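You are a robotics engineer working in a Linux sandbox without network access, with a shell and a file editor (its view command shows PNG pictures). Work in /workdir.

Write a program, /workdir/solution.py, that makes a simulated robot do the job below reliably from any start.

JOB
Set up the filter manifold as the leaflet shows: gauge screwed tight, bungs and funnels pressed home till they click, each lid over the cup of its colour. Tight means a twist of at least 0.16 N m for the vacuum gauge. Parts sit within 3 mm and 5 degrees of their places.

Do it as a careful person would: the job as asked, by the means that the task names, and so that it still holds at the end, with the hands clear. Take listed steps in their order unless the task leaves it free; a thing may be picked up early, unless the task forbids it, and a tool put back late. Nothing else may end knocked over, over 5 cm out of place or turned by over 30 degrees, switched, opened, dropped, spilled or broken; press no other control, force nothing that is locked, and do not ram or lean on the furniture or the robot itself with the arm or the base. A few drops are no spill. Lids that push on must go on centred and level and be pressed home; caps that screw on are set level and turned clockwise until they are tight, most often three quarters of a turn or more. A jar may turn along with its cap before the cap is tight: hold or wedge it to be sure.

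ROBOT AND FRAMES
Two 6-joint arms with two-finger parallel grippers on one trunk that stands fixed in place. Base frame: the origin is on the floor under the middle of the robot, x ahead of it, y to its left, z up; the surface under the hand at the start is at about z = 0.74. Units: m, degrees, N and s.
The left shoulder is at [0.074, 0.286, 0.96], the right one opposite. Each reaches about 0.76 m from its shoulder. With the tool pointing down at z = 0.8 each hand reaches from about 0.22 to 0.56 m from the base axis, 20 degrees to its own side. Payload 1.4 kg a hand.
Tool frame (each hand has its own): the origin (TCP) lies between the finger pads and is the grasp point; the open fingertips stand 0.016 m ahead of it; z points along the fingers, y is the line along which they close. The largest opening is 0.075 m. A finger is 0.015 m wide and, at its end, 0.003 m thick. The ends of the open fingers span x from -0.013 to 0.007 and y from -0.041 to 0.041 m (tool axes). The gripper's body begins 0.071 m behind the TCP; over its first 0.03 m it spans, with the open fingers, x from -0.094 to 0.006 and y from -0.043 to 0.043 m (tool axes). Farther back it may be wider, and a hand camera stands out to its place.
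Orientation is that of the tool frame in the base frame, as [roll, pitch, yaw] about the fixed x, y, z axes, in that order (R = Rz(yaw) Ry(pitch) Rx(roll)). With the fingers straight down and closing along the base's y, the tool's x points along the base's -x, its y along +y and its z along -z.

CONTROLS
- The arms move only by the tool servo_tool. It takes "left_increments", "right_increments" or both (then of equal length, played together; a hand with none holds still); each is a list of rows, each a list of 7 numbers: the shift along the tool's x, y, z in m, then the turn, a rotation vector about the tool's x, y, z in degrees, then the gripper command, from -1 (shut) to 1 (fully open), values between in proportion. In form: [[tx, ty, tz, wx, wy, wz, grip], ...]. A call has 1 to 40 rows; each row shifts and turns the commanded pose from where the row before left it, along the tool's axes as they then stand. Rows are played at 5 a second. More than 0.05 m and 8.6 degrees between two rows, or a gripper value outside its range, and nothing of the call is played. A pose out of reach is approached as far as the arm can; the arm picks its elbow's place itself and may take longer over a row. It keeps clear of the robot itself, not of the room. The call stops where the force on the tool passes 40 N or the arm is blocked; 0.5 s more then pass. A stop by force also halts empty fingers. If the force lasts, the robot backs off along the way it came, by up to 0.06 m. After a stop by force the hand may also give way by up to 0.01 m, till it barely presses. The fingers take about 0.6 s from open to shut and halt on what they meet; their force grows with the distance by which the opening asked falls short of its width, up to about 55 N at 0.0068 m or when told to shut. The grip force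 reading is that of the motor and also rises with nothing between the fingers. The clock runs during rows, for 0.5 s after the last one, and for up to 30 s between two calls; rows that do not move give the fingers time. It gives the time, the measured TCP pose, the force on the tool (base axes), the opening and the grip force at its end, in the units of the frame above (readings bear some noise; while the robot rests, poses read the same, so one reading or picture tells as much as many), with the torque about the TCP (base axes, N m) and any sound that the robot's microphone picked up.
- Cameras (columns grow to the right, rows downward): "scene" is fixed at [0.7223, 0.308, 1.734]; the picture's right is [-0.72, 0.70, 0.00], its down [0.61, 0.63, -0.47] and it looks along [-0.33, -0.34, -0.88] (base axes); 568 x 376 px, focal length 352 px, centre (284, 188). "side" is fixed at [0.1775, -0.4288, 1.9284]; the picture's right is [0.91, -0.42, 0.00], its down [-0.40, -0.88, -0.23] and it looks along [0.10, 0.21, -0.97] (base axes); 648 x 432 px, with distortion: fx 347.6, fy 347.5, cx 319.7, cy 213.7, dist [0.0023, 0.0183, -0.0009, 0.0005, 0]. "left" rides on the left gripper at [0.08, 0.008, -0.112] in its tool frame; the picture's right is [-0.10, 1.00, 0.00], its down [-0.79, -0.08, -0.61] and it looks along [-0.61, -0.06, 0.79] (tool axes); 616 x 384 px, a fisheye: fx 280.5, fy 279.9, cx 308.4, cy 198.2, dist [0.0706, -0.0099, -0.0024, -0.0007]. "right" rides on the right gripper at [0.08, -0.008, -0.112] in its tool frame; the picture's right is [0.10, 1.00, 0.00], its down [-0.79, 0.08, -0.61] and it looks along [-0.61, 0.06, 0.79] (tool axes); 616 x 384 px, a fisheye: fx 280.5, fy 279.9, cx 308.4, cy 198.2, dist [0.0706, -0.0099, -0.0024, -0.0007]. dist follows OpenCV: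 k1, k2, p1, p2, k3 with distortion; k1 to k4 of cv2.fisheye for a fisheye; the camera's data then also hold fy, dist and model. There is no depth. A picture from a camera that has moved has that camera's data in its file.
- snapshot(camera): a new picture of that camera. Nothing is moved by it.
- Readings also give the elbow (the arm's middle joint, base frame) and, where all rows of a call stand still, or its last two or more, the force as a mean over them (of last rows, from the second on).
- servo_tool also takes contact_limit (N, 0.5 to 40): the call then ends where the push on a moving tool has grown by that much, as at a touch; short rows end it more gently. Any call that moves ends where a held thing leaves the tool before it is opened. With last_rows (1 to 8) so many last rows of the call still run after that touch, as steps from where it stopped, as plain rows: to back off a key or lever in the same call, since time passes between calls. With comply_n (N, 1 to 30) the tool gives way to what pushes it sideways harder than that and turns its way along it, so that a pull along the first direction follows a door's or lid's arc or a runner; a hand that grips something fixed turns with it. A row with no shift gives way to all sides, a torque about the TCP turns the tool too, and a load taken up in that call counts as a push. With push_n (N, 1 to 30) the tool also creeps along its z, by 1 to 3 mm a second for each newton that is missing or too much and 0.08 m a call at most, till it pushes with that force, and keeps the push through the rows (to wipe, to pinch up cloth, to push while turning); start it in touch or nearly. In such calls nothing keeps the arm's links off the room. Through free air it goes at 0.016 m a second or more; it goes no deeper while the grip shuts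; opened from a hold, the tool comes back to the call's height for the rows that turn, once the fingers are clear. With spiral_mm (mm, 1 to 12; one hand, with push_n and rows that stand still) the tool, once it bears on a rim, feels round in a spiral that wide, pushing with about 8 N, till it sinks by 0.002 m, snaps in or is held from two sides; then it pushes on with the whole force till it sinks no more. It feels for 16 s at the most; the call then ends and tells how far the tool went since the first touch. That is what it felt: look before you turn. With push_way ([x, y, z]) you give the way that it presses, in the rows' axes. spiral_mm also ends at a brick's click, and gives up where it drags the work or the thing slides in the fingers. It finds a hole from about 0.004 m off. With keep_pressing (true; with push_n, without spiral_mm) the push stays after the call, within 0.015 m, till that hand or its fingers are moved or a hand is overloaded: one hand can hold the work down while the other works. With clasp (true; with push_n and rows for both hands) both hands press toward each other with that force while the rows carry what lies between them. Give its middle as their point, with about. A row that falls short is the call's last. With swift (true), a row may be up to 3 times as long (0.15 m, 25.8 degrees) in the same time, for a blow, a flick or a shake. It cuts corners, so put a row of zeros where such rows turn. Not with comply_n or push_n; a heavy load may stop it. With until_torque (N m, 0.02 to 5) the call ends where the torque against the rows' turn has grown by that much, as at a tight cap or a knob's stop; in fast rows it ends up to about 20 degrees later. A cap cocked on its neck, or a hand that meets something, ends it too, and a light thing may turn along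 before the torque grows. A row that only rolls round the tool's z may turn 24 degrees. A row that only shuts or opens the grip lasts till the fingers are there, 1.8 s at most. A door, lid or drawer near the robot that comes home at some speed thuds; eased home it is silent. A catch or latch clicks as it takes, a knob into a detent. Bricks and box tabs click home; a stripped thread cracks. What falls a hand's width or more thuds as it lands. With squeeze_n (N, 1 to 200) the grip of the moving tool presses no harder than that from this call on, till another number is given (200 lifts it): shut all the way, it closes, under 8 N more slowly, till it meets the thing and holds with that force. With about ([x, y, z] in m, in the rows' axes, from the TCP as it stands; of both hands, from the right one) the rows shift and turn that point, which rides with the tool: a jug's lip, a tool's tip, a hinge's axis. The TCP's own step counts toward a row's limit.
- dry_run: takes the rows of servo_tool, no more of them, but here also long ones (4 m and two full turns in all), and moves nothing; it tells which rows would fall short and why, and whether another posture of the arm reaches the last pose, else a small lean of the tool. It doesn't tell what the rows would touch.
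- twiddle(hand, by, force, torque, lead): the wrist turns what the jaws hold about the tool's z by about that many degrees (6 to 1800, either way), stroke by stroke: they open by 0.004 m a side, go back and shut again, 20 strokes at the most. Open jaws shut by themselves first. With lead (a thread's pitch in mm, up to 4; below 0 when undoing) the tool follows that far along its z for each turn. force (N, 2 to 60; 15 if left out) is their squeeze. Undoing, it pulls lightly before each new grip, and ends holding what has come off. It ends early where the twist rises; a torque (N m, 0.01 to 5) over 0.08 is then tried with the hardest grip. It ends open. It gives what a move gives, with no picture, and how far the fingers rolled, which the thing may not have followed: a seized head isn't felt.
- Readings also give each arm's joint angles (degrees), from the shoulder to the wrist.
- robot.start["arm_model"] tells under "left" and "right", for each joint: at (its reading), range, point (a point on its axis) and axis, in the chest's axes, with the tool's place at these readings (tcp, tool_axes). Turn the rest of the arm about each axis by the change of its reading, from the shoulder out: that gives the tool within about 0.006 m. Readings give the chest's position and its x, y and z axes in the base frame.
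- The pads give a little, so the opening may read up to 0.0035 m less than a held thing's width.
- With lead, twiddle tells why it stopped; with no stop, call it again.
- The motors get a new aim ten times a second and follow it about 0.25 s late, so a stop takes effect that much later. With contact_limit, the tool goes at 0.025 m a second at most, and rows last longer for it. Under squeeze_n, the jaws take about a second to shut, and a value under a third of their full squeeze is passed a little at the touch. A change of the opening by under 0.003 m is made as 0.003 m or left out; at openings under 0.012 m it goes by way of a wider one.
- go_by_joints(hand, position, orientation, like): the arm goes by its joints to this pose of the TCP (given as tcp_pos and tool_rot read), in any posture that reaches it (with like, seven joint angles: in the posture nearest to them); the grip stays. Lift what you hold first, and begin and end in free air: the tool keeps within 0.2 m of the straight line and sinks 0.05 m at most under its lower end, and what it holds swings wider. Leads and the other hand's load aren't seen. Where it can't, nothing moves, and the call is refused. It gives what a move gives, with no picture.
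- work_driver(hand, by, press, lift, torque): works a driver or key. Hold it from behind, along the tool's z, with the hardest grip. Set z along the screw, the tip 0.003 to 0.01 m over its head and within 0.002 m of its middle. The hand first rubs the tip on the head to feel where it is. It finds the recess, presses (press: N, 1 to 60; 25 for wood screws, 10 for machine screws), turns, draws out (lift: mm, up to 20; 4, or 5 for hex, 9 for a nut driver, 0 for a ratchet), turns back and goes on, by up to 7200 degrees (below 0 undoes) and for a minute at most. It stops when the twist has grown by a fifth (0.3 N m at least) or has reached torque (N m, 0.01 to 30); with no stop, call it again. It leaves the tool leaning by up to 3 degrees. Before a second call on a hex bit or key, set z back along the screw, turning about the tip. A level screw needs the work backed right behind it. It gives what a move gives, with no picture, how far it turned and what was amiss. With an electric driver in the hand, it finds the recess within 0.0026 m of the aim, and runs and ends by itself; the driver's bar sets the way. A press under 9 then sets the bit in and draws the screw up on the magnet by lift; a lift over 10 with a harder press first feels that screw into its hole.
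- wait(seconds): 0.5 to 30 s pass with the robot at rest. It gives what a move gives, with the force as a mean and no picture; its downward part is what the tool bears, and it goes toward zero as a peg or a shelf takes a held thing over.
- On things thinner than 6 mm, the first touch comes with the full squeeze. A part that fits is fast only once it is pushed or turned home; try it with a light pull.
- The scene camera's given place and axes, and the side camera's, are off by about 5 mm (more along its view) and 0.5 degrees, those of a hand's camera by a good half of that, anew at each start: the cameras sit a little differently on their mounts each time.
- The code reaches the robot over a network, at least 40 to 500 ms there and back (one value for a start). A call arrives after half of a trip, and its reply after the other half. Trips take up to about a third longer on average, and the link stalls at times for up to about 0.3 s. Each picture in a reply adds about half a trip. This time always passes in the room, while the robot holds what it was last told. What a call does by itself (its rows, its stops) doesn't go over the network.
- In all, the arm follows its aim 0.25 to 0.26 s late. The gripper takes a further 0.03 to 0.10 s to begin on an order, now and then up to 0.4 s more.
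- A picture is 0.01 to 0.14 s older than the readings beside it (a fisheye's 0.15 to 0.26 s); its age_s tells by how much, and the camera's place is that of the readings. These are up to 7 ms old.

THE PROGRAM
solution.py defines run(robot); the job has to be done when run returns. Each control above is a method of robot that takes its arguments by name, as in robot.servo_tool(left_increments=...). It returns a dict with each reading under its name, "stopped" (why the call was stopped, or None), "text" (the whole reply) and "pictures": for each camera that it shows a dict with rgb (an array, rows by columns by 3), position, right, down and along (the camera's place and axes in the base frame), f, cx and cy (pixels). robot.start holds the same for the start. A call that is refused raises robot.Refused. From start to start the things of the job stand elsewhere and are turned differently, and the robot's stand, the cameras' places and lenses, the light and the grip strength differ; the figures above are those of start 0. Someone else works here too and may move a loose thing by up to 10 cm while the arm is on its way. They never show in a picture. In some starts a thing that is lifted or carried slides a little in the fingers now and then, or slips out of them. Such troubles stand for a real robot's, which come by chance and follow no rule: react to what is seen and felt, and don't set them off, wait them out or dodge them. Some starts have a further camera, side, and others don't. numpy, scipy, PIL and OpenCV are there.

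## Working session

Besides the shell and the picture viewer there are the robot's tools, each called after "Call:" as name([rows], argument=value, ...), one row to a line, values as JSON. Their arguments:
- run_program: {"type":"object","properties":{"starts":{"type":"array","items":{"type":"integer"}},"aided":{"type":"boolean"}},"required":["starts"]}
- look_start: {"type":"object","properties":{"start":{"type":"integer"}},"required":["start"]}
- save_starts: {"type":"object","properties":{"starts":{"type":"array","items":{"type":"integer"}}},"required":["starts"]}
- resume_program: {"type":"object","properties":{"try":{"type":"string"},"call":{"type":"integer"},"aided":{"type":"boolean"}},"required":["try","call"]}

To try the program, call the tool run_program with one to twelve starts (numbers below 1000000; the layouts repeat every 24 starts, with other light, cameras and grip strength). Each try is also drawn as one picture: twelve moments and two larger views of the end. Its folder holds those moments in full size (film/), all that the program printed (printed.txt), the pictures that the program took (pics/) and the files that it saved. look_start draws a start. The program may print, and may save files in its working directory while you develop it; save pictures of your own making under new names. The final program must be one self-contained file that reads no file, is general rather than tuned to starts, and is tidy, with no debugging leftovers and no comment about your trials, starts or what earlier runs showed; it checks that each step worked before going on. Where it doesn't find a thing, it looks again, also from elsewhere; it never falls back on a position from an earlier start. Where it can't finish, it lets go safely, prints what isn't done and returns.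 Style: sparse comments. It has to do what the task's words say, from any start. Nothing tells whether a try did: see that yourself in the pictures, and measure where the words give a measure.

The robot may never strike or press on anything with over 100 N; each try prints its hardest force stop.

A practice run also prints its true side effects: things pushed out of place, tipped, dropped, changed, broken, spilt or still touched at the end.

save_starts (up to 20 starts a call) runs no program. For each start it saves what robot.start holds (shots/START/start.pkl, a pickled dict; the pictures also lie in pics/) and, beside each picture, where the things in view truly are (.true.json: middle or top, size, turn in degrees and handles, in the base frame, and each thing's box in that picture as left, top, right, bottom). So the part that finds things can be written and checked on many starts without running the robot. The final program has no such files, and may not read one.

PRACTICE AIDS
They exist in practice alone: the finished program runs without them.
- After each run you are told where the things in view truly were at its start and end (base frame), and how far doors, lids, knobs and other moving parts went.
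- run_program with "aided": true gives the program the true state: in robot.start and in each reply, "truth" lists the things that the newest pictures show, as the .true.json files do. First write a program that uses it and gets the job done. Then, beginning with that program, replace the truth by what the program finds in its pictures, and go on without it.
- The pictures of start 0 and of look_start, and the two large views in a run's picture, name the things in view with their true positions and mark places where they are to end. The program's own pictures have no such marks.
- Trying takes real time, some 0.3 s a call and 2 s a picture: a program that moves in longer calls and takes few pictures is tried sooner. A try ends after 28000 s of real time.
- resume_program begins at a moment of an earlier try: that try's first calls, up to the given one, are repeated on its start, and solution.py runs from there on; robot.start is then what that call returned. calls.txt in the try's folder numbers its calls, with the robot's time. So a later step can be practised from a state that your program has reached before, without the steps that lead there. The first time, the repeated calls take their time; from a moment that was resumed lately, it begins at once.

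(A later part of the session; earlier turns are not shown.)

```bash
cd /workdir && wc -l src/*.py && cat src/a_geom.py src/b_body.py src/c_view.py
```

```text
  121 src/a_geom.py
  206 src/b_body.py
  232 src/c_view.py
  224 src/d_arm.py
  143 src/e_calib.py
  305 src/f_detect.py
  260 src/g_plan.py
  396 src/h_work.py
 1887 total
"""Sets up the filter manifold: gauge, bungs, supports, discs, funnels, lids."""
import contextlib

import cv2
import numpy as np
import scipy.sparse as sparse
from scipy.sparse.csgraph import connected_components, dijkstra
from scipy.spatial import ConvexHull
from scipy.spatial.transform import Rotation

TABLE = 0.74
X, Y, Z = np.eye(3)
SIDE = {"left": 1, "right": -1}
OPEN = 0.075


# ---------------------------------------------------------------- geometry

def norm(v):
    return np.linalg.norm(v, axis=-1)


def unit(v):
    return v / (norm(v)[..., None] + 1e-12)


def flat(v):
    return np.asarray(v) * [1, 1, 0]


def spin(vector):
    return Rotation.from_rotvec(vector).as_matrix()


def rotvec(matrix):
    return Rotation.from_matrix(matrix).as_rotvec()


def turn(axis, degrees):
    """Rotation about coordinate axis 0, 1 or 2, for any array of angles."""
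    a = np.radians(degrees)
    i, j = (axis + 1) % 3, (axis + 2) % 3
    R = np.zeros(np.shape(a) + (3, 3))
    R[..., axis, axis] = 1
    R[..., i, i] = R[..., j, j] = np.cos(a)
    R[..., j, i] = np.sin(a)
    R[..., i, j] = -R[..., j, i]
    return R


def skew(v):
    return np.cross(np.eye(3), np.asarray(v)[..., None, :])


def angle(a, b):
    return np.degrees(np.arctan2(norm(np.cross(a, b)), np.sum(a * b, -1)))


def heading(v):
    return np.degrees(np.arctan2(v[..., 1], v[..., 0]))


def align(a, b):
    """The least rotation that takes direction a to b."""
    return spin(unit(np.cross(a, b)) * np.radians(angle(a, b)))


def tool(yaw, pitch):
    """Fingers down, leaning by pitch toward yaw; the camera trails behind."""
    return turn(2, yaw) @ turn(1, 180 - np.asarray(pitch))


# ---------------------------------------------------------------- kinematics

UPPER, FORE, FORE_BEND = 0.264, np.hypot(0.245, 0.06), np.arctan2(0.06, 0.245)
WRIST, TCP_OFFSET = 0.074, np.array([0.044, 0, 0.1663])
LOW = np.array([-148, -88, 2, -88, 2, -118])
HIGH = np.array([173, 118, 175, 88, 178, 118])


def shoulder(hand):
    return np.array([0.06, 0.3 * SIDE[hand], 0.96])


def chain(hand, q):
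    """Tool pose, then a point on each joint's axis and these axes."""
    s = SIDE[hand]
    base = turn(2, -s * q[..., 0])
    out, across = base[..., 0], base[..., 1]
    slope = q[..., 1] + q[..., 2] - 90
    upper, fore = np.radians(q[..., 1, None]), np.radians(slope[..., None]) - FORE_BEND
    wrist = base @ turn(1, slope + q[..., 3])
    R = wrist @ turn(2, s * (q[..., 4] - 90)) @ turn(0, -s * q[..., 5]) @ turn(1, 90)
    p1 = shoulder(hand) + 0.02 * out
    p2 = p1 + UPPER * (np.sin(upper) * out + np.cos(upper) * Z)
    p3 = p2 + FORE * (np.cos(fore) * out - np.sin(fore) * Z)
    p4 = p3 + WRIST * wrist[..., 0]
    points = np.stack([p1 - 0.02 * out, p1, p2, p3, p4, p4], -2)
    axes = np.stack([-s * base[..., 2], across, across, across, s * wrist[..., 2], -s * R[..., 2]], -2)
    return p4 + R @ TCP_OFFSET, R, points, axes


def ik(hand, p, R, zero=0.0):
    """Joint angles and their margin to the limits in degrees (below 0: out of reach)."""
    s = SIDE[hand]
    w = p - R @ TCP_OFFSET - shoulder(hand)
    yaw = np.arctan2(w[..., 1], w[..., 0])
    across = np.cos(yaw)[..., None] * R[..., 1, :] - np.sin(yaw)[..., None] * R[..., 0, :]
    pitch = np.arctan2(-R[..., 2, 2], np.cos(yaw) * R[..., 0, 2] + np.sin(yaw) * R[..., 1, 2])
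    pitch = np.where(pitch < -np.pi / 2, pitch + 2 * np.pi, pitch)
    r = np.hypot(w[..., 0], w[..., 1]) - 0.02 - WRIST * np.cos(pitch)
    z = w[..., 2] + WRIST * np.sin(pitch)
    stretch = (r * r + z * z - UPPER ** 2 - FORE ** 2) / (2 * UPPER * FORE)
    bend = np.arccos(np.clip(stretch, -1, 1))
    lean = np.arctan2(r, z) - np.arctan2(FORE * np.sin(bend), UPPER + FORE * np.cos(bend))
    elbow = bend + FORE_BEND
    q = np.degrees(np.stack([-s * yaw, lean, elbow, pitch - lean - elbow + np.pi / 2,
                             np.pi / 2 + s * np.arcsin(np.clip(across[..., 2], -1, 1)),
                             -s * np.arctan2(across[..., 0], across[..., 1])], -1))
    margin = np.minimum(np.minimum(q - zero - LOW, HIGH + zero - q).min(-1), np.degrees(bend) / 2 - 4)
    return q, np.where(stretch > 1, 100 * (1 - stretch), margin)


# ---------------------------------------------------------------- shapes

class Shape:
    """Tubes (x, inner radius, outer radius, foot, top) and convex blocks, in mm.

    Rings (x, radius, z), walls (x, then radius and z at each end) and lines are the edges that a picture shows.
    Paints (name, x, radius, z) are rings of one colour; the name None stands for the part's own colour.
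    """

    def __init__(self, tubes=(), rings=(), walls=(), blocks=(), lines=(), paints=()):
        self.tubes = np.reshape(tubes, (-1, 5)) / 1000
        self.rings = np.reshape(rings, (-1, 3)) / 1000
        self.walls = np.reshape(walls, (-1, 5)) / 1000
        hulls = [ConvexHull(np.array(block) / 1000) for block in blocks]
        self.blocks = [np.unique(hull.equations.round(6), axis=0) for hull in hulls]
        points, tangents = [np.zeros((0, 3))], [np.zeros((0, 3))]
        for a, b in np.reshape(lines, (-1, 2, 3)) / 1000:
            shares = np.linspace(0.12, 0.88, int(np.clip(norm(b - a) / 0.006, 4, 12)))[:, None]
            points.append(a + shares * (b - a))
            tangents.append(np.tile(unit(b - a), (len(shares), 1)))
        for x, r, z in self.rings:
            spokes = turn(2, np.arange(0, 360, 7.5 if r > 0.012 else 18))
            points.append([x, 0, z] + r * spokes[..., 0])
            tangents.append(spokes[..., 1])
        self.points, self.tangents = np.concatenate(points), np.concatenate(tangents)
        spokes = turn(2, np.arange(0, 360, 15))[..., 0]
        self.paints = {name: np.concatenate([[x, 0, z] + r * spokes for n, x, r, z in paints if n == name]) / 1000
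                       for name, *_ in paints}
        self.corners = np.concatenate([[x, 0, z] + r * spokes for x, _, r, *ends in self.tubes for z in ends]
                                      + [hull.points[hull.vertices] for hull in hulls])
        self.height = self.corners[:, 2].max()
        self.middle = (self.corners.min(0) + self.corners.max(0)) / 2
        self.size = norm(self.corners - self.middle).max()


def creases(*blocks):
    lines = []
    for hull in map(ConvexHull, blocks):
        lines += [hull.points[np.delete(hull.simplices[i], k)] for i, near in enumerate(hull.neighbors)
                  for k, j in enumerate(near) if i < j and hull.equations[i, :3] @ hull.equations[j, :3] < 0.99]
    return lines


def box(xs, ys, zs):
    return [(x, y, z) for x in xs for y in ys for z in zs]


def prism(xs, half_profile):
    return [(x, s * y, z) for x in xs for y, z in half_profile for s in (-1, 1)]


COLOURS = ("red", "green", "blue")
CUPS, PORT = (-130.5, -40.5, 49.5), 124.5
PLATES = [prism(xs, [(55, 1), (55, 11.5), (18, 48)]) for xs in ((-181.5, -169.5), (148.5, 160.5))]
PIPES = [prism((-170, 149), [(5.5, 19), (13, 26.5), (13, 37.5), (5.5, 45)]), box((160, 181.5), (-5, 5), (27, 37))]
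RACK = [box((-101, 101), (-16, 16), (2, 31)), box((-115, 115), (-18, 18), (0, 3))]
SHAPES = {
    "manifold": Shape(
        tubes=[(x, *tube) for x in CUPS for tube in ((15.7, 19, 46, 80), (0, 19, 46, 60))]
        + [(PORT, 0, 3.7, 40, 70), (PORT, 0, 8, 36, 58)],
        rings=[(x, r, z) for x in CUPS for r, z in ((19.1, 46.2), (19.1, 60), (19, 80), (15.7, 80))],
        walls=[(x, 19, foot, 19, top) for x in CUPS for foot, top in ((46, 60), (60, 80))],
        blocks=PLATES + PIPES, lines=creases(*PLATES),
        paints=[(colour, x, r, z) for colour, x in zip(COLOURS, CUPS) for r, z in ((19, 53), (10, 60))]),
    "rack": Shape(
        blocks=RACK, lines=creases(RACK[0]), rings=[(x, 6.5, 31) for x in (-85, 0, 85)],
        paints=[("slate", x, 10, 31) for x in (-85, -40, 40, 85)]),
    "gauge": Shape(
        tubes=[(0, 4, 10, 0, 18), (0, 0, 24, 17, 37)],
        rings=[(0, 10, 0), (0, 24, 17), (0, 24, 36.7), (0, 22, 37)],
        walls=[(0, 10, 0, 10, 17), (0, 24, 17, 24, 37)],
        paints=[("black", 0, 24, 26), ("black", 0, 18, 17), ("white", 0, 14, 37)]),
    "bung": Shape(
        tubes=[(0, 7.5, 13.6, 0, 17), (0, 7.5, 19, 16, 28)],
        rings=[(0, 13.6, 0.5), (0, 18.9, 15.8), (0, 19, 28), (0, 7.5, 28)],
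        walls=[(0, 14, 0, 14, 16), (0, 19, 16, 19, 28)],
        paints=[("brown", 0, 14, 28), ("brown", 0, 19, 22), ("brown", 0, 13.6, 8)]),
    "support": Shape(
        tubes=[(0, 0, 5.5, 0, 30), (0, 0, 12, 26, 33), (0, 0, 19, 32, 38), (0, 0, 27, 37, 49),
               (0, 21.3, 23.6, 48, 56)],
        rings=[(0, 5.2, 0), (0, 26.8, 37), (0, 27, 49), (0, 23.5, 56), (0, 21.4, 56), (0, 21.2, 51.2)],
        walls=[(0, 5.2, 0, 5.2, 22), (0, 10, 24, 26.8, 37), (0, 27, 37, 27, 49), (0, 23.5, 49, 23.5, 56)],
        paints=[("cream", 0, 14, 51), ("cream", 0, 27, 43), ("cream", 0, 19, 33)]),
    "disc": Shape(
        tubes=[(0, 0, 20, 0, 10)], rings=[(0, 20, 1), (0, 20, 9.7)], walls=[(0, 20, 0, 20, 10)],
        paints=[("speckled", 0, 7, 10), ("speckled", 0, 15, 10)]),
    "funnel": Shape(
        tubes=[(0, 25.5, 27.7, 0, 75)],
        rings=[(0, 27.5, 0), (0, 25.5, 0), (0, 27.5, 16), (0, 27.6, 75)],
        walls=[(0, 27.6, 0, 27.6, 16), (0, 27.6, 16, 27.6, 75)],
        paints=[("black", 0, 27.7, 8), ("black", 0, 25.5, 8), ("amber", 0, 27.7, 40), ("amber", 0, 27.7, 65)]),
    "lid": Shape(
        tubes=[(0, 0, 22, 0, 9), (0, 0, 29, 7.7, 10), (0, 0, 7, 9, 17), (0, 0, 8.8, 16, 28)],
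        rings=[(0, 22, 0), (0, 29, 7.7), (0, 29, 10), (0, 8.6, 16), (0, 8.6, 28)],
        walls=[(0, 22, 0, 22, 8), (0, 8.7, 16, 8.7, 28)],
        paints=[(None, 0, 25, 10), (None, 0, 14, 10), (None, 0, 16, 0)]),
}


# A finger's sections: z, least and greatest x, thickness.
FINGER = np.array([(-64, -95, 2, 19), (-45, -66, 9, 19), (-15, -32, 8.5, 7), (3, -15, 8, 4.3), (16, -3, 6, 2.5)])
FINGERTIP = np.array([0.0015, 0, 0.016])
PALM = box((-100, 7), (-56, 56), (-86, -63))


def finger_blocks(gap):
    sections = [box((low, high), (500 * gap, 500 * gap + thickness), [z]) for z, low, high, thickness in FINGER]
    return [np.vstack(part) * [1, s, 1] for s in (-1, 1) for part in (sections[:3], sections[2:])]


def gripper(gap):
    """The fingers and the palm in the tool frame."""
    lines = np.array([[(7.4, 2.2, 14), (8.2, 6.6, -14.7)], [(8.2, 6.6, -14.7), (9.1, 16.2, -40)],
                      [(-2.6, 0, 15), (-14.3, 0, 3)], [(-14.3, 0, 3), (-29.4, 0, -20)],
                      [(7.4, 0.6, 13), (7.4, 1.8, 13)]]) + [0, 500 * gap, 0]
    return Shape(blocks=finger_blocks(gap) + [PALM], lines=[lines, lines * [1, -1, 1]])


class Body:
    """A shape at a pose; a round part's origin is the middle of its foot."""

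    def __init__(self, kind, p, R, colour=None, shape=None):
        self.kind, self.p, self.R, self.colour = kind, np.array(p, float), np.array(R, float), colour
        self.shape = shape or SHAPES[kind]
        self.quality = 0.0

    def at(self, p, R=None):
        return Body(self.kind, p, self.R if R is None else R, self.colour, self.shape)

    def tilted(self, axis, degrees):
        body = self.at(self.p)
        body.move(0, spin(axis * np.radians(degrees)), self.middle)
        return body

    @property
    def axis(self):
        return self.R[:, 2]

    @property
    def middle(self):
        return self.p + self.R @ self.shape.middle

    @property
    def top(self):
        return self.p + self.axis * self.shape.height

    @property
    def corners(self):
        return self.p + self.shape.corners @ self.R.T

    def move(self, shift, rotation=np.eye(3), pivot=0.0):
        self.p, self.R = rotation @ (self.p - pivot) + pivot + shift, rotation @ self.R

    def edges(self, eye):
        shape, eye = self.shape, (eye - self.p) @ self.R
        points, tangents = [shape.points], [shape.tangents]
        for x, lower, foot, upper, top in shape.walls:
            away, flare = flat(eye - x * X), (upper - lower) / (top - foot)
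            grazing = (lower + flare * (eye[2] - foot)) / norm(away)
            if abs(grazing) < 0.95:
                count = int(np.clip(np.hypot(top - foot, upper - lower) / 0.0025, 4, 12))
                rises = (top - foot) * np.linspace(0.15, 0.85, count)[:, None]
                for spoke in turn(2, heading(away) + np.degrees(np.arccos(grazing)) * np.array([-1, 1]))[..., 0]:
                    points.append([x, 0, foot] + lower * spoke + rises * (Z + flare * spoke))
                    tangents.append(np.tile(unit(Z + flare * spoke), (count, 1)))
        return np.concatenate(points) @ self.R.T + self.p, np.concatenate(tangents) @ self.R.T

    def hides(self, points, eye, grow):
        """Which points the body, grown by some margin, hides from the eye."""
        start = (points - self.p) @ self.R
        way = (eye - points) @ self.R
        way[np.abs(way) < 1e-9] = 1e-9
        hidden = np.zeros(len(points), bool)
        if not np.any(norm(np.cross(self.shape.middle - start, unit(way))) < self.shape.size + 0.002):
            return hidden
        for x, inner, outer, foot, top in self.shape.tubes:
            ends = (np.array([[foot - grow], [top + grow]]) - start[:, 2]) / way[:, 2]
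            first, last = np.maximum(ends.min(0), 0), np.minimum(ends.max(0), 1)
            s, w = start[:, :2] - [x, 0], way[:, :2]
            nearest = np.clip(-np.sum(s * w, 1) / np.sum(w * w, 1), first, last)
            radii = norm(s + np.array([nearest, first, last])[..., None] * w)
            hidden |= (first < last) & (radii[0] < outer + grow) & (radii.max(0) > inner - grow)
        for planes in self.shape.blocks:
            rate = way @ planes[:, :3].T + 1e-12
            cross = (grow - start @ planes[:, :3].T - planes[:, 3]) / rate
            hidden |= np.where(rate < 0, cross, 0).max(1) < np.where(rate > 0, cross, 1).min(1)
        return hidden

    def distance(self, points):
        local = (points - self.p) @ self.R
        least = np.full(local.shape[:-1], np.inf)
        for x, inner, outer, foot, top in self.shape.tubes:
            r = np.hypot(local[..., 0] - x, local[..., 1])
            side = np.maximum(r - outer, inner - r) if inner else r - outer
            end = np.maximum(foot - local[..., 2], local[..., 2] - top)
            outside = np.hypot(np.maximum(side, 0), np.maximum(end, 0))
            least = np.minimum(least, outside + np.minimum(np.maximum(side, end), 0))
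        for planes in self.shape.blocks:
            least = np.minimum(least, np.max(local @ planes[:, :3].T + planes[:, 3], -1))
        return least


TRUNK = Body("trunk", np.zeros(3), np.eye(3), shape=Shape(
    blocks=[box((-200, 172), (-440, 440), (798, 880)), box((-200, 110), (-360, 360), (0, 1020))]))


# ---------------------------------------------------------------- pictures and outline fitting

LENS_RIM = 62
PAINTS = ("red", "green", "blue", "brown", "amber", "cream", "black", "white", "speckled", "slate", "dial")
ON_TABLE = [10, 10, 0, 0, 0, 10]
DEPTHS = (0, -0.007, 0.007)
LIKELY, AGREEING, CERTAIN = 0.27, 0.33, 0.45


class View:
    """A picture with its camera's pose and lens."""

    def __init__(self, picture):
        self.rgb = np.asarray(picture["rgb"], np.uint8)
        self.p = np.array(picture["position"], float)
        u, _, v = np.linalg.svd(np.array([picture[k] for k in ("right", "down", "along")]).T)
        self.R = u @ v
        self.focal = np.array([picture["f"], picture.get("fy", picture["f"])])
        self.centre = np.array([picture["cx"], picture["cy"]])
        self.dist = np.array(picture.get("dist", np.zeros(5)), float)
        self.fisheye = picture.get("model") == "fisheye"
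        self.free = np.ones(self.rgb.shape[:2], np.uint8)
        self.noise = 0.5 + float(np.percentile(norm(slopes(self.rgb[:150, 100:-100])[0]), 30))
        self.paints = None

    def radius(self, theta):
        k = self.dist
        if self.fisheye:
            t = np.minimum(theta, 1.5) ** 2
            return theta * (1 + t * (k[0] + t * (k[1] + t * (k[2] + t * k[3]))))
        r = np.tan(np.minimum(theta, 1.3))
        t = np.minimum(r, 1.3) ** 2
        return r * (1 + t * (k[0] + t * (k[1] + t * k[4])))

    def project(self, points):
        v = (points - self.p) @ self.R
        r = np.hypot(v[..., 0], v[..., 1]) + 1e-12
        return v[..., :2] * (self.radius(np.arctan2(r, v[..., 2])) / r)[..., None] * self.focal + self.centre

    def rays(self, pixels):
        xy = (pixels - self.centre) / self.focal
        table = np.linspace(0, 1.5, 600)
        theta = np.interp(norm(xy), self.radius(table), table)[..., None]
        return np.concatenate([unit(xy) * np.sin(theta), np.cos(theta)], -1) @ self.R.T

    def shows(self, points):
        return sample(self.free, self.project(points), cv2.INTER_NEAREST) > 0

    def cover(self, body):
        """Marks what the body hides as not shown."""
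        height, width = self.free.shape
        pixels = np.stack(np.meshgrid(np.arange(2, width, 4), np.arange(2, height, 4)), -1) - 0.5
        rays = self.rays(pixels)
        hidden = body.hides(self.p + rays.reshape(-1, 3), self.p, 0.0012).reshape(pixels.shape[:2])
        hidden |= angle(rays, self.R[:, 2]) > LENS_RIM
        self.free = (cv2.resize(hidden.astype(np.float32), (width, height)) < 0.3).astype(np.uint8)

    def painted(self, paint, points):
        if self.paints is None:
            self.paints = classify(self.rgb, self.arm.white)
        return sample(self.paints, self.project(points), cv2.INTER_NEAREST) >> PAINTS.index(paint) & 1

    def edge_strength(self, pixels, normals, grain, how):
        """Gradients across and along the edges, in units of the noise; bright grain is filled in first."""
        size = np.array(self.free.shape[::-1])
        low = np.clip(pixels.min((0, 1)) - 6 - grain, 0, size - 8).astype(int)
        high = np.clip(pixels.max((0, 1)) + 7 + grain, low + 8, size).astype(int)
        patch = self.rgb[low[1]:high[1], low[0]:high[0]]
        if grain:
            kernel = cv2.getStructuringElement(cv2.MORPH_ELLIPSE, (grain, grain))
            patch = cv2.morphologyEx(patch, cv2.MORPH_OPEN, kernel)
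        gx, gy = (sample(g, pixels - low, how) for g in slopes(patch))
        nx, ny = (normals / self.noise).astype(np.float32).T[:, :, None, None]
        return [np.sqrt(np.einsum("ijk,ijk->ij", g, g)) for g in (gx * nx + gy * ny, gy * nx - gx * ny)]


def slopes(rgb):
    """Gradients of brightness and of two colour differences."""
    mix = np.float32([[0.33, 0.34, 0.33], [0.8, -0.8, 0], [-0.5, -0.5, 1.0]])
    image = cv2.GaussianBlur(cv2.transform(rgb.astype(np.float32), mix), (0, 0), 0.7)
    return cv2.Scharr(image, -1, 1, 0, scale=1 / 32), cv2.Scharr(image, -1, 0, 1, scale=1 / 32)


def classify(rgb, table):
    """One bit for each of the paints, with the table's colour taken as white."""
    image = (rgb / table).astype(np.float32)
    hue, tint, light = cv2.split(cv2.cvtColor(cv2.GaussianBlur(image, (0, 0), 1), cv2.COLOR_RGB2HSV))

    def hued(low, high, least, most=1.0):
        return ((hue - low) % 360 < high - low) & (tint > least) & (tint <= most) & (light > 0.15)

    corners = cv2.cornerMinEigenVal(image.mean(2), 5) > 0.035 ** 2
    black, white = (light < 0.42) & (tint < 0.4), (light > 0.6) & (tint < 0.1)
    patches = cv2.connectedComponents(np.uint8(light > 0.75 * cv2.dilate(light, np.ones((7, 7)))), connectivity=4)[1]
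    enclosed = (np.bincount(patches.ravel()) < 8000)[patches]
    masks = [hued(-18, 6.5, 0.3), hued(115, 165, 0.22), hued(203, 235, 0.36), hued(6.5, 21, 0.3), hued(22, 46, 0.3),
             hued(22, 65, 0.055, 0.22) & (light > 0.5), black, white, corners & (tint < 0.12) & (light > 0.25),
             hued(190, 240, 0.07, 0.36) & (light < 0.9), black | white & enclosed]
    return sum(mask.astype(np.uint16) << bit for bit, mask in enumerate(masks))


def sample(image, pixels, how=cv2.INTER_LINEAR):
    shape = pixels.shape[:-1] + image.shape[2:]
    if pixels.size == 0:
        return np.zeros(shape, image.dtype)
    table = pixels.astype(np.float32).reshape(len(pixels) if pixels.ndim > 2 else 1, -1, 2)
    return cv2.remap(image, table, None, how).reshape(shape)


class Outline:
    """The edge points of some bodies that a view shows; they move as one rigid thing."""

    def __init__(self, view, bodies, others=(), solid=True):
        self.view = view
        points, tangents = (np.concatenate(a) for a in zip(*(b.edges(view.p) for b in bodies)))
        seen = np.ones(len(points), bool)
        if solid:
            for body in bodies:
                seen[seen] = ~body.hides(points[seen], view.p, -0.0004)
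            # Rings that are seen edge-on would count many times over.
            cells = view.project(points[seen]) * norm(view.p - bodies[0].middle) // 0.5 @ [1, 1e4]
            seen[seen] = np.isin(np.arange(len(cells)), np.unique(cells, return_index=True)[1])
        self.possible = max(seen.sum(), 1)
        seen[seen] = view.shows(points[seen])
        for body in others:
            seen[seen] = ~body.hides(points[seen], view.p, 0.0012)
        self.grain = 2 * round(0.85 / norm(view.p - bodies[0].p)) + 1 if bodies[0].kind == "disc" else 0
        self.points, self.tangents = points[seen], tangents[seen]
        self.pixels = view.project(self.points)
        along = unit(view.project(self.points + 1e-4 * self.tangents) - self.pixels)
        self.normals = along[:, ::-1] * [1, -1]

    def scores(self, shifts):
        """How well the outline lies on edges after each shift in space."""
        pick = slice(None, None, len(self.points) // 130 + 1)
        pixels = self.view.project(self.points[pick, None] + shifts)
        across, along = self.view.edge_strength(pixels, self.normals[pick], self.grain, cv2.INTER_LINEAR)
        strength = np.maximum(across - along, 0)
        return np.mean(strength / (strength + 5), 0)

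    def match(self, reach):
        """Offsets along the normals to the likeliest edges, with a weight for each."""
        steps = np.arange(-reach - 0.5, reach + 0.6, 0.5)
        pixels = self.pixels[:, None] + steps[:, None] * self.normals[:, None]
        across, along = self.view.edge_strength(pixels, self.normals, self.grain, cv2.INTER_CUBIC)
        before, here, after = across[:, :-2], across[:, 1:-1], across[:, 2:]
        strength = np.maximum(here - along[:, 1:-1] - 0.7, 0) * ((here > before) & (here >= after))
        strength = strength / (strength + 3)
        best = np.argmax(strength * np.exp(-(steps[1:-1] / reach) ** 2), 1)
        a, b, c, weight = (v[np.arange(len(best)), best] for v in (before, here, after, strength))
        return steps[best + 1] + np.clip(0.25 * (c - a) / (2 * b - a - c + 1e-6), -0.25, 0.25), weight

    def jacobian(self, pivot):
        """Change of the offsets with a shift and with a turn about the pivot."""
        moved = self.view.project(self.points[:, None] + 1e-5 * np.eye(3)) - self.pixels[:, None]
        shift = np.einsum("nij,nj->ni", moved, self.normals) / 1e-5
        return np.concatenate([shift, np.cross(self.points - pivot, shift)], 1)

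    def equations(self, reach):
        offsets, weights = self.match(reach)
        return offsets, weights / (1 + (2.5 * offsets / reach) ** 2)


def grid(reach, step):
    steps = np.arange(-round(reach / step), round(reach / step) + 1) * step
    return np.stack(np.meshgrid(steps, steps, [0.0]), -1).reshape(-1, 3)


def outlines(views, bodies, others=(), solid=True):
    found = [Outline(view, bodies, others, solid) for view in views]
    return [outline for outline in found if len(outline.points) > 12]


def agreement(views, bodies, others, shifts, solid=True):
    """How well the bodies lie on edges after each of the shifts."""
    found = outlines(views, bodies, others, solid)
    shares = np.array([len(o.points) / o.possible for o in found])
    return shares @ np.reshape([o.scores(shifts) for o in found], (-1, len(shifts))) / (shares.sum() + 0.15)


def slide(views, bodies, others, shifts, solid=True):
    """Gives the bodies the best of the shifts and returns its score."""
    scores = agreement(views, bodies, others, shifts, solid)
    for body in bodies:
        body.move(shifts[np.argmax(scores - 1e-6 * norm(shifts))])
    return scores.max()


def fit(views, bodies, others, spread, frame=np.eye(3), pivot=None, solid=True, shifts=None):
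    """Moves the bodies as one onto their edges and returns the share of edge points that agree.

    The spread tells how far they may be off: mm along the frame's axes, then degrees about them.
    """
    basis = np.kron(np.eye(2), frame) * np.multiply(spread, np.repeat([0.001, np.radians(1)], 3))
    pivot, start, quality = bodies[0].middle if pivot is None else pivot, bodies[0].p, 0.0
    if shifts is not None:
        slide(views, bodies, others, shifts, solid)
    pivot, total = pivot + bodies[0].p - start, np.linalg.pinv(basis)[:, :3] @ (bodies[0].p - start)
    for reach in (3, 3, 2, 1.5, 1.5):
        found = outlines(views, bodies, others, solid)
        if not found:
            return 0.0
        offsets, weights = (np.concatenate(a) for a in zip(*(o.equations(reach) for o in found)))
        J = np.concatenate([o.jacobian(pivot) for o in found]) @ basis
        step = np.linalg.solve((J.T * weights) @ J + np.eye(6), (J.T * weights) @ offsets - total)
        total += step
        shift, rotation = (basis @ step).reshape(2, 3)
        for body in bodies:
            body.move(shift, spin(rotation), pivot)
        pivot = pivot + shift
        quality = np.mean((np.abs(offsets) < 0.9) & (weights > 0.12))
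    return quality


def across(view, point, reach, depths):
    """Shifts that carry a point across the picture with little change of its height, at each depth."""
    ray = unit(point - view.p)
    plane = grid(reach, max(0.001, reach / 13)) @ align(Z, -ray * [1, 1, 4]).T
    return np.reshape(plane + np.outer(depths, ray)[:, None], (-1, 3))


def locate(view, guesses, others, reach, spread, frame=np.eye(3)):
    """The best fit that begins at one of the guesses, or a little nearer or farther; the first is favoured."""
    fits = []
    for guess in guesses:
        for depth in DEPTHS:
            body = guess.at(guess.p)
            body.quality = fit([view], [body], others, spread, frame, shifts=across(view, body.middle, reach, [depth]))
            fits.append(body)
    return max(fits, key=lambda body: body.quality + 0.04 * (body is fits[0]))
```

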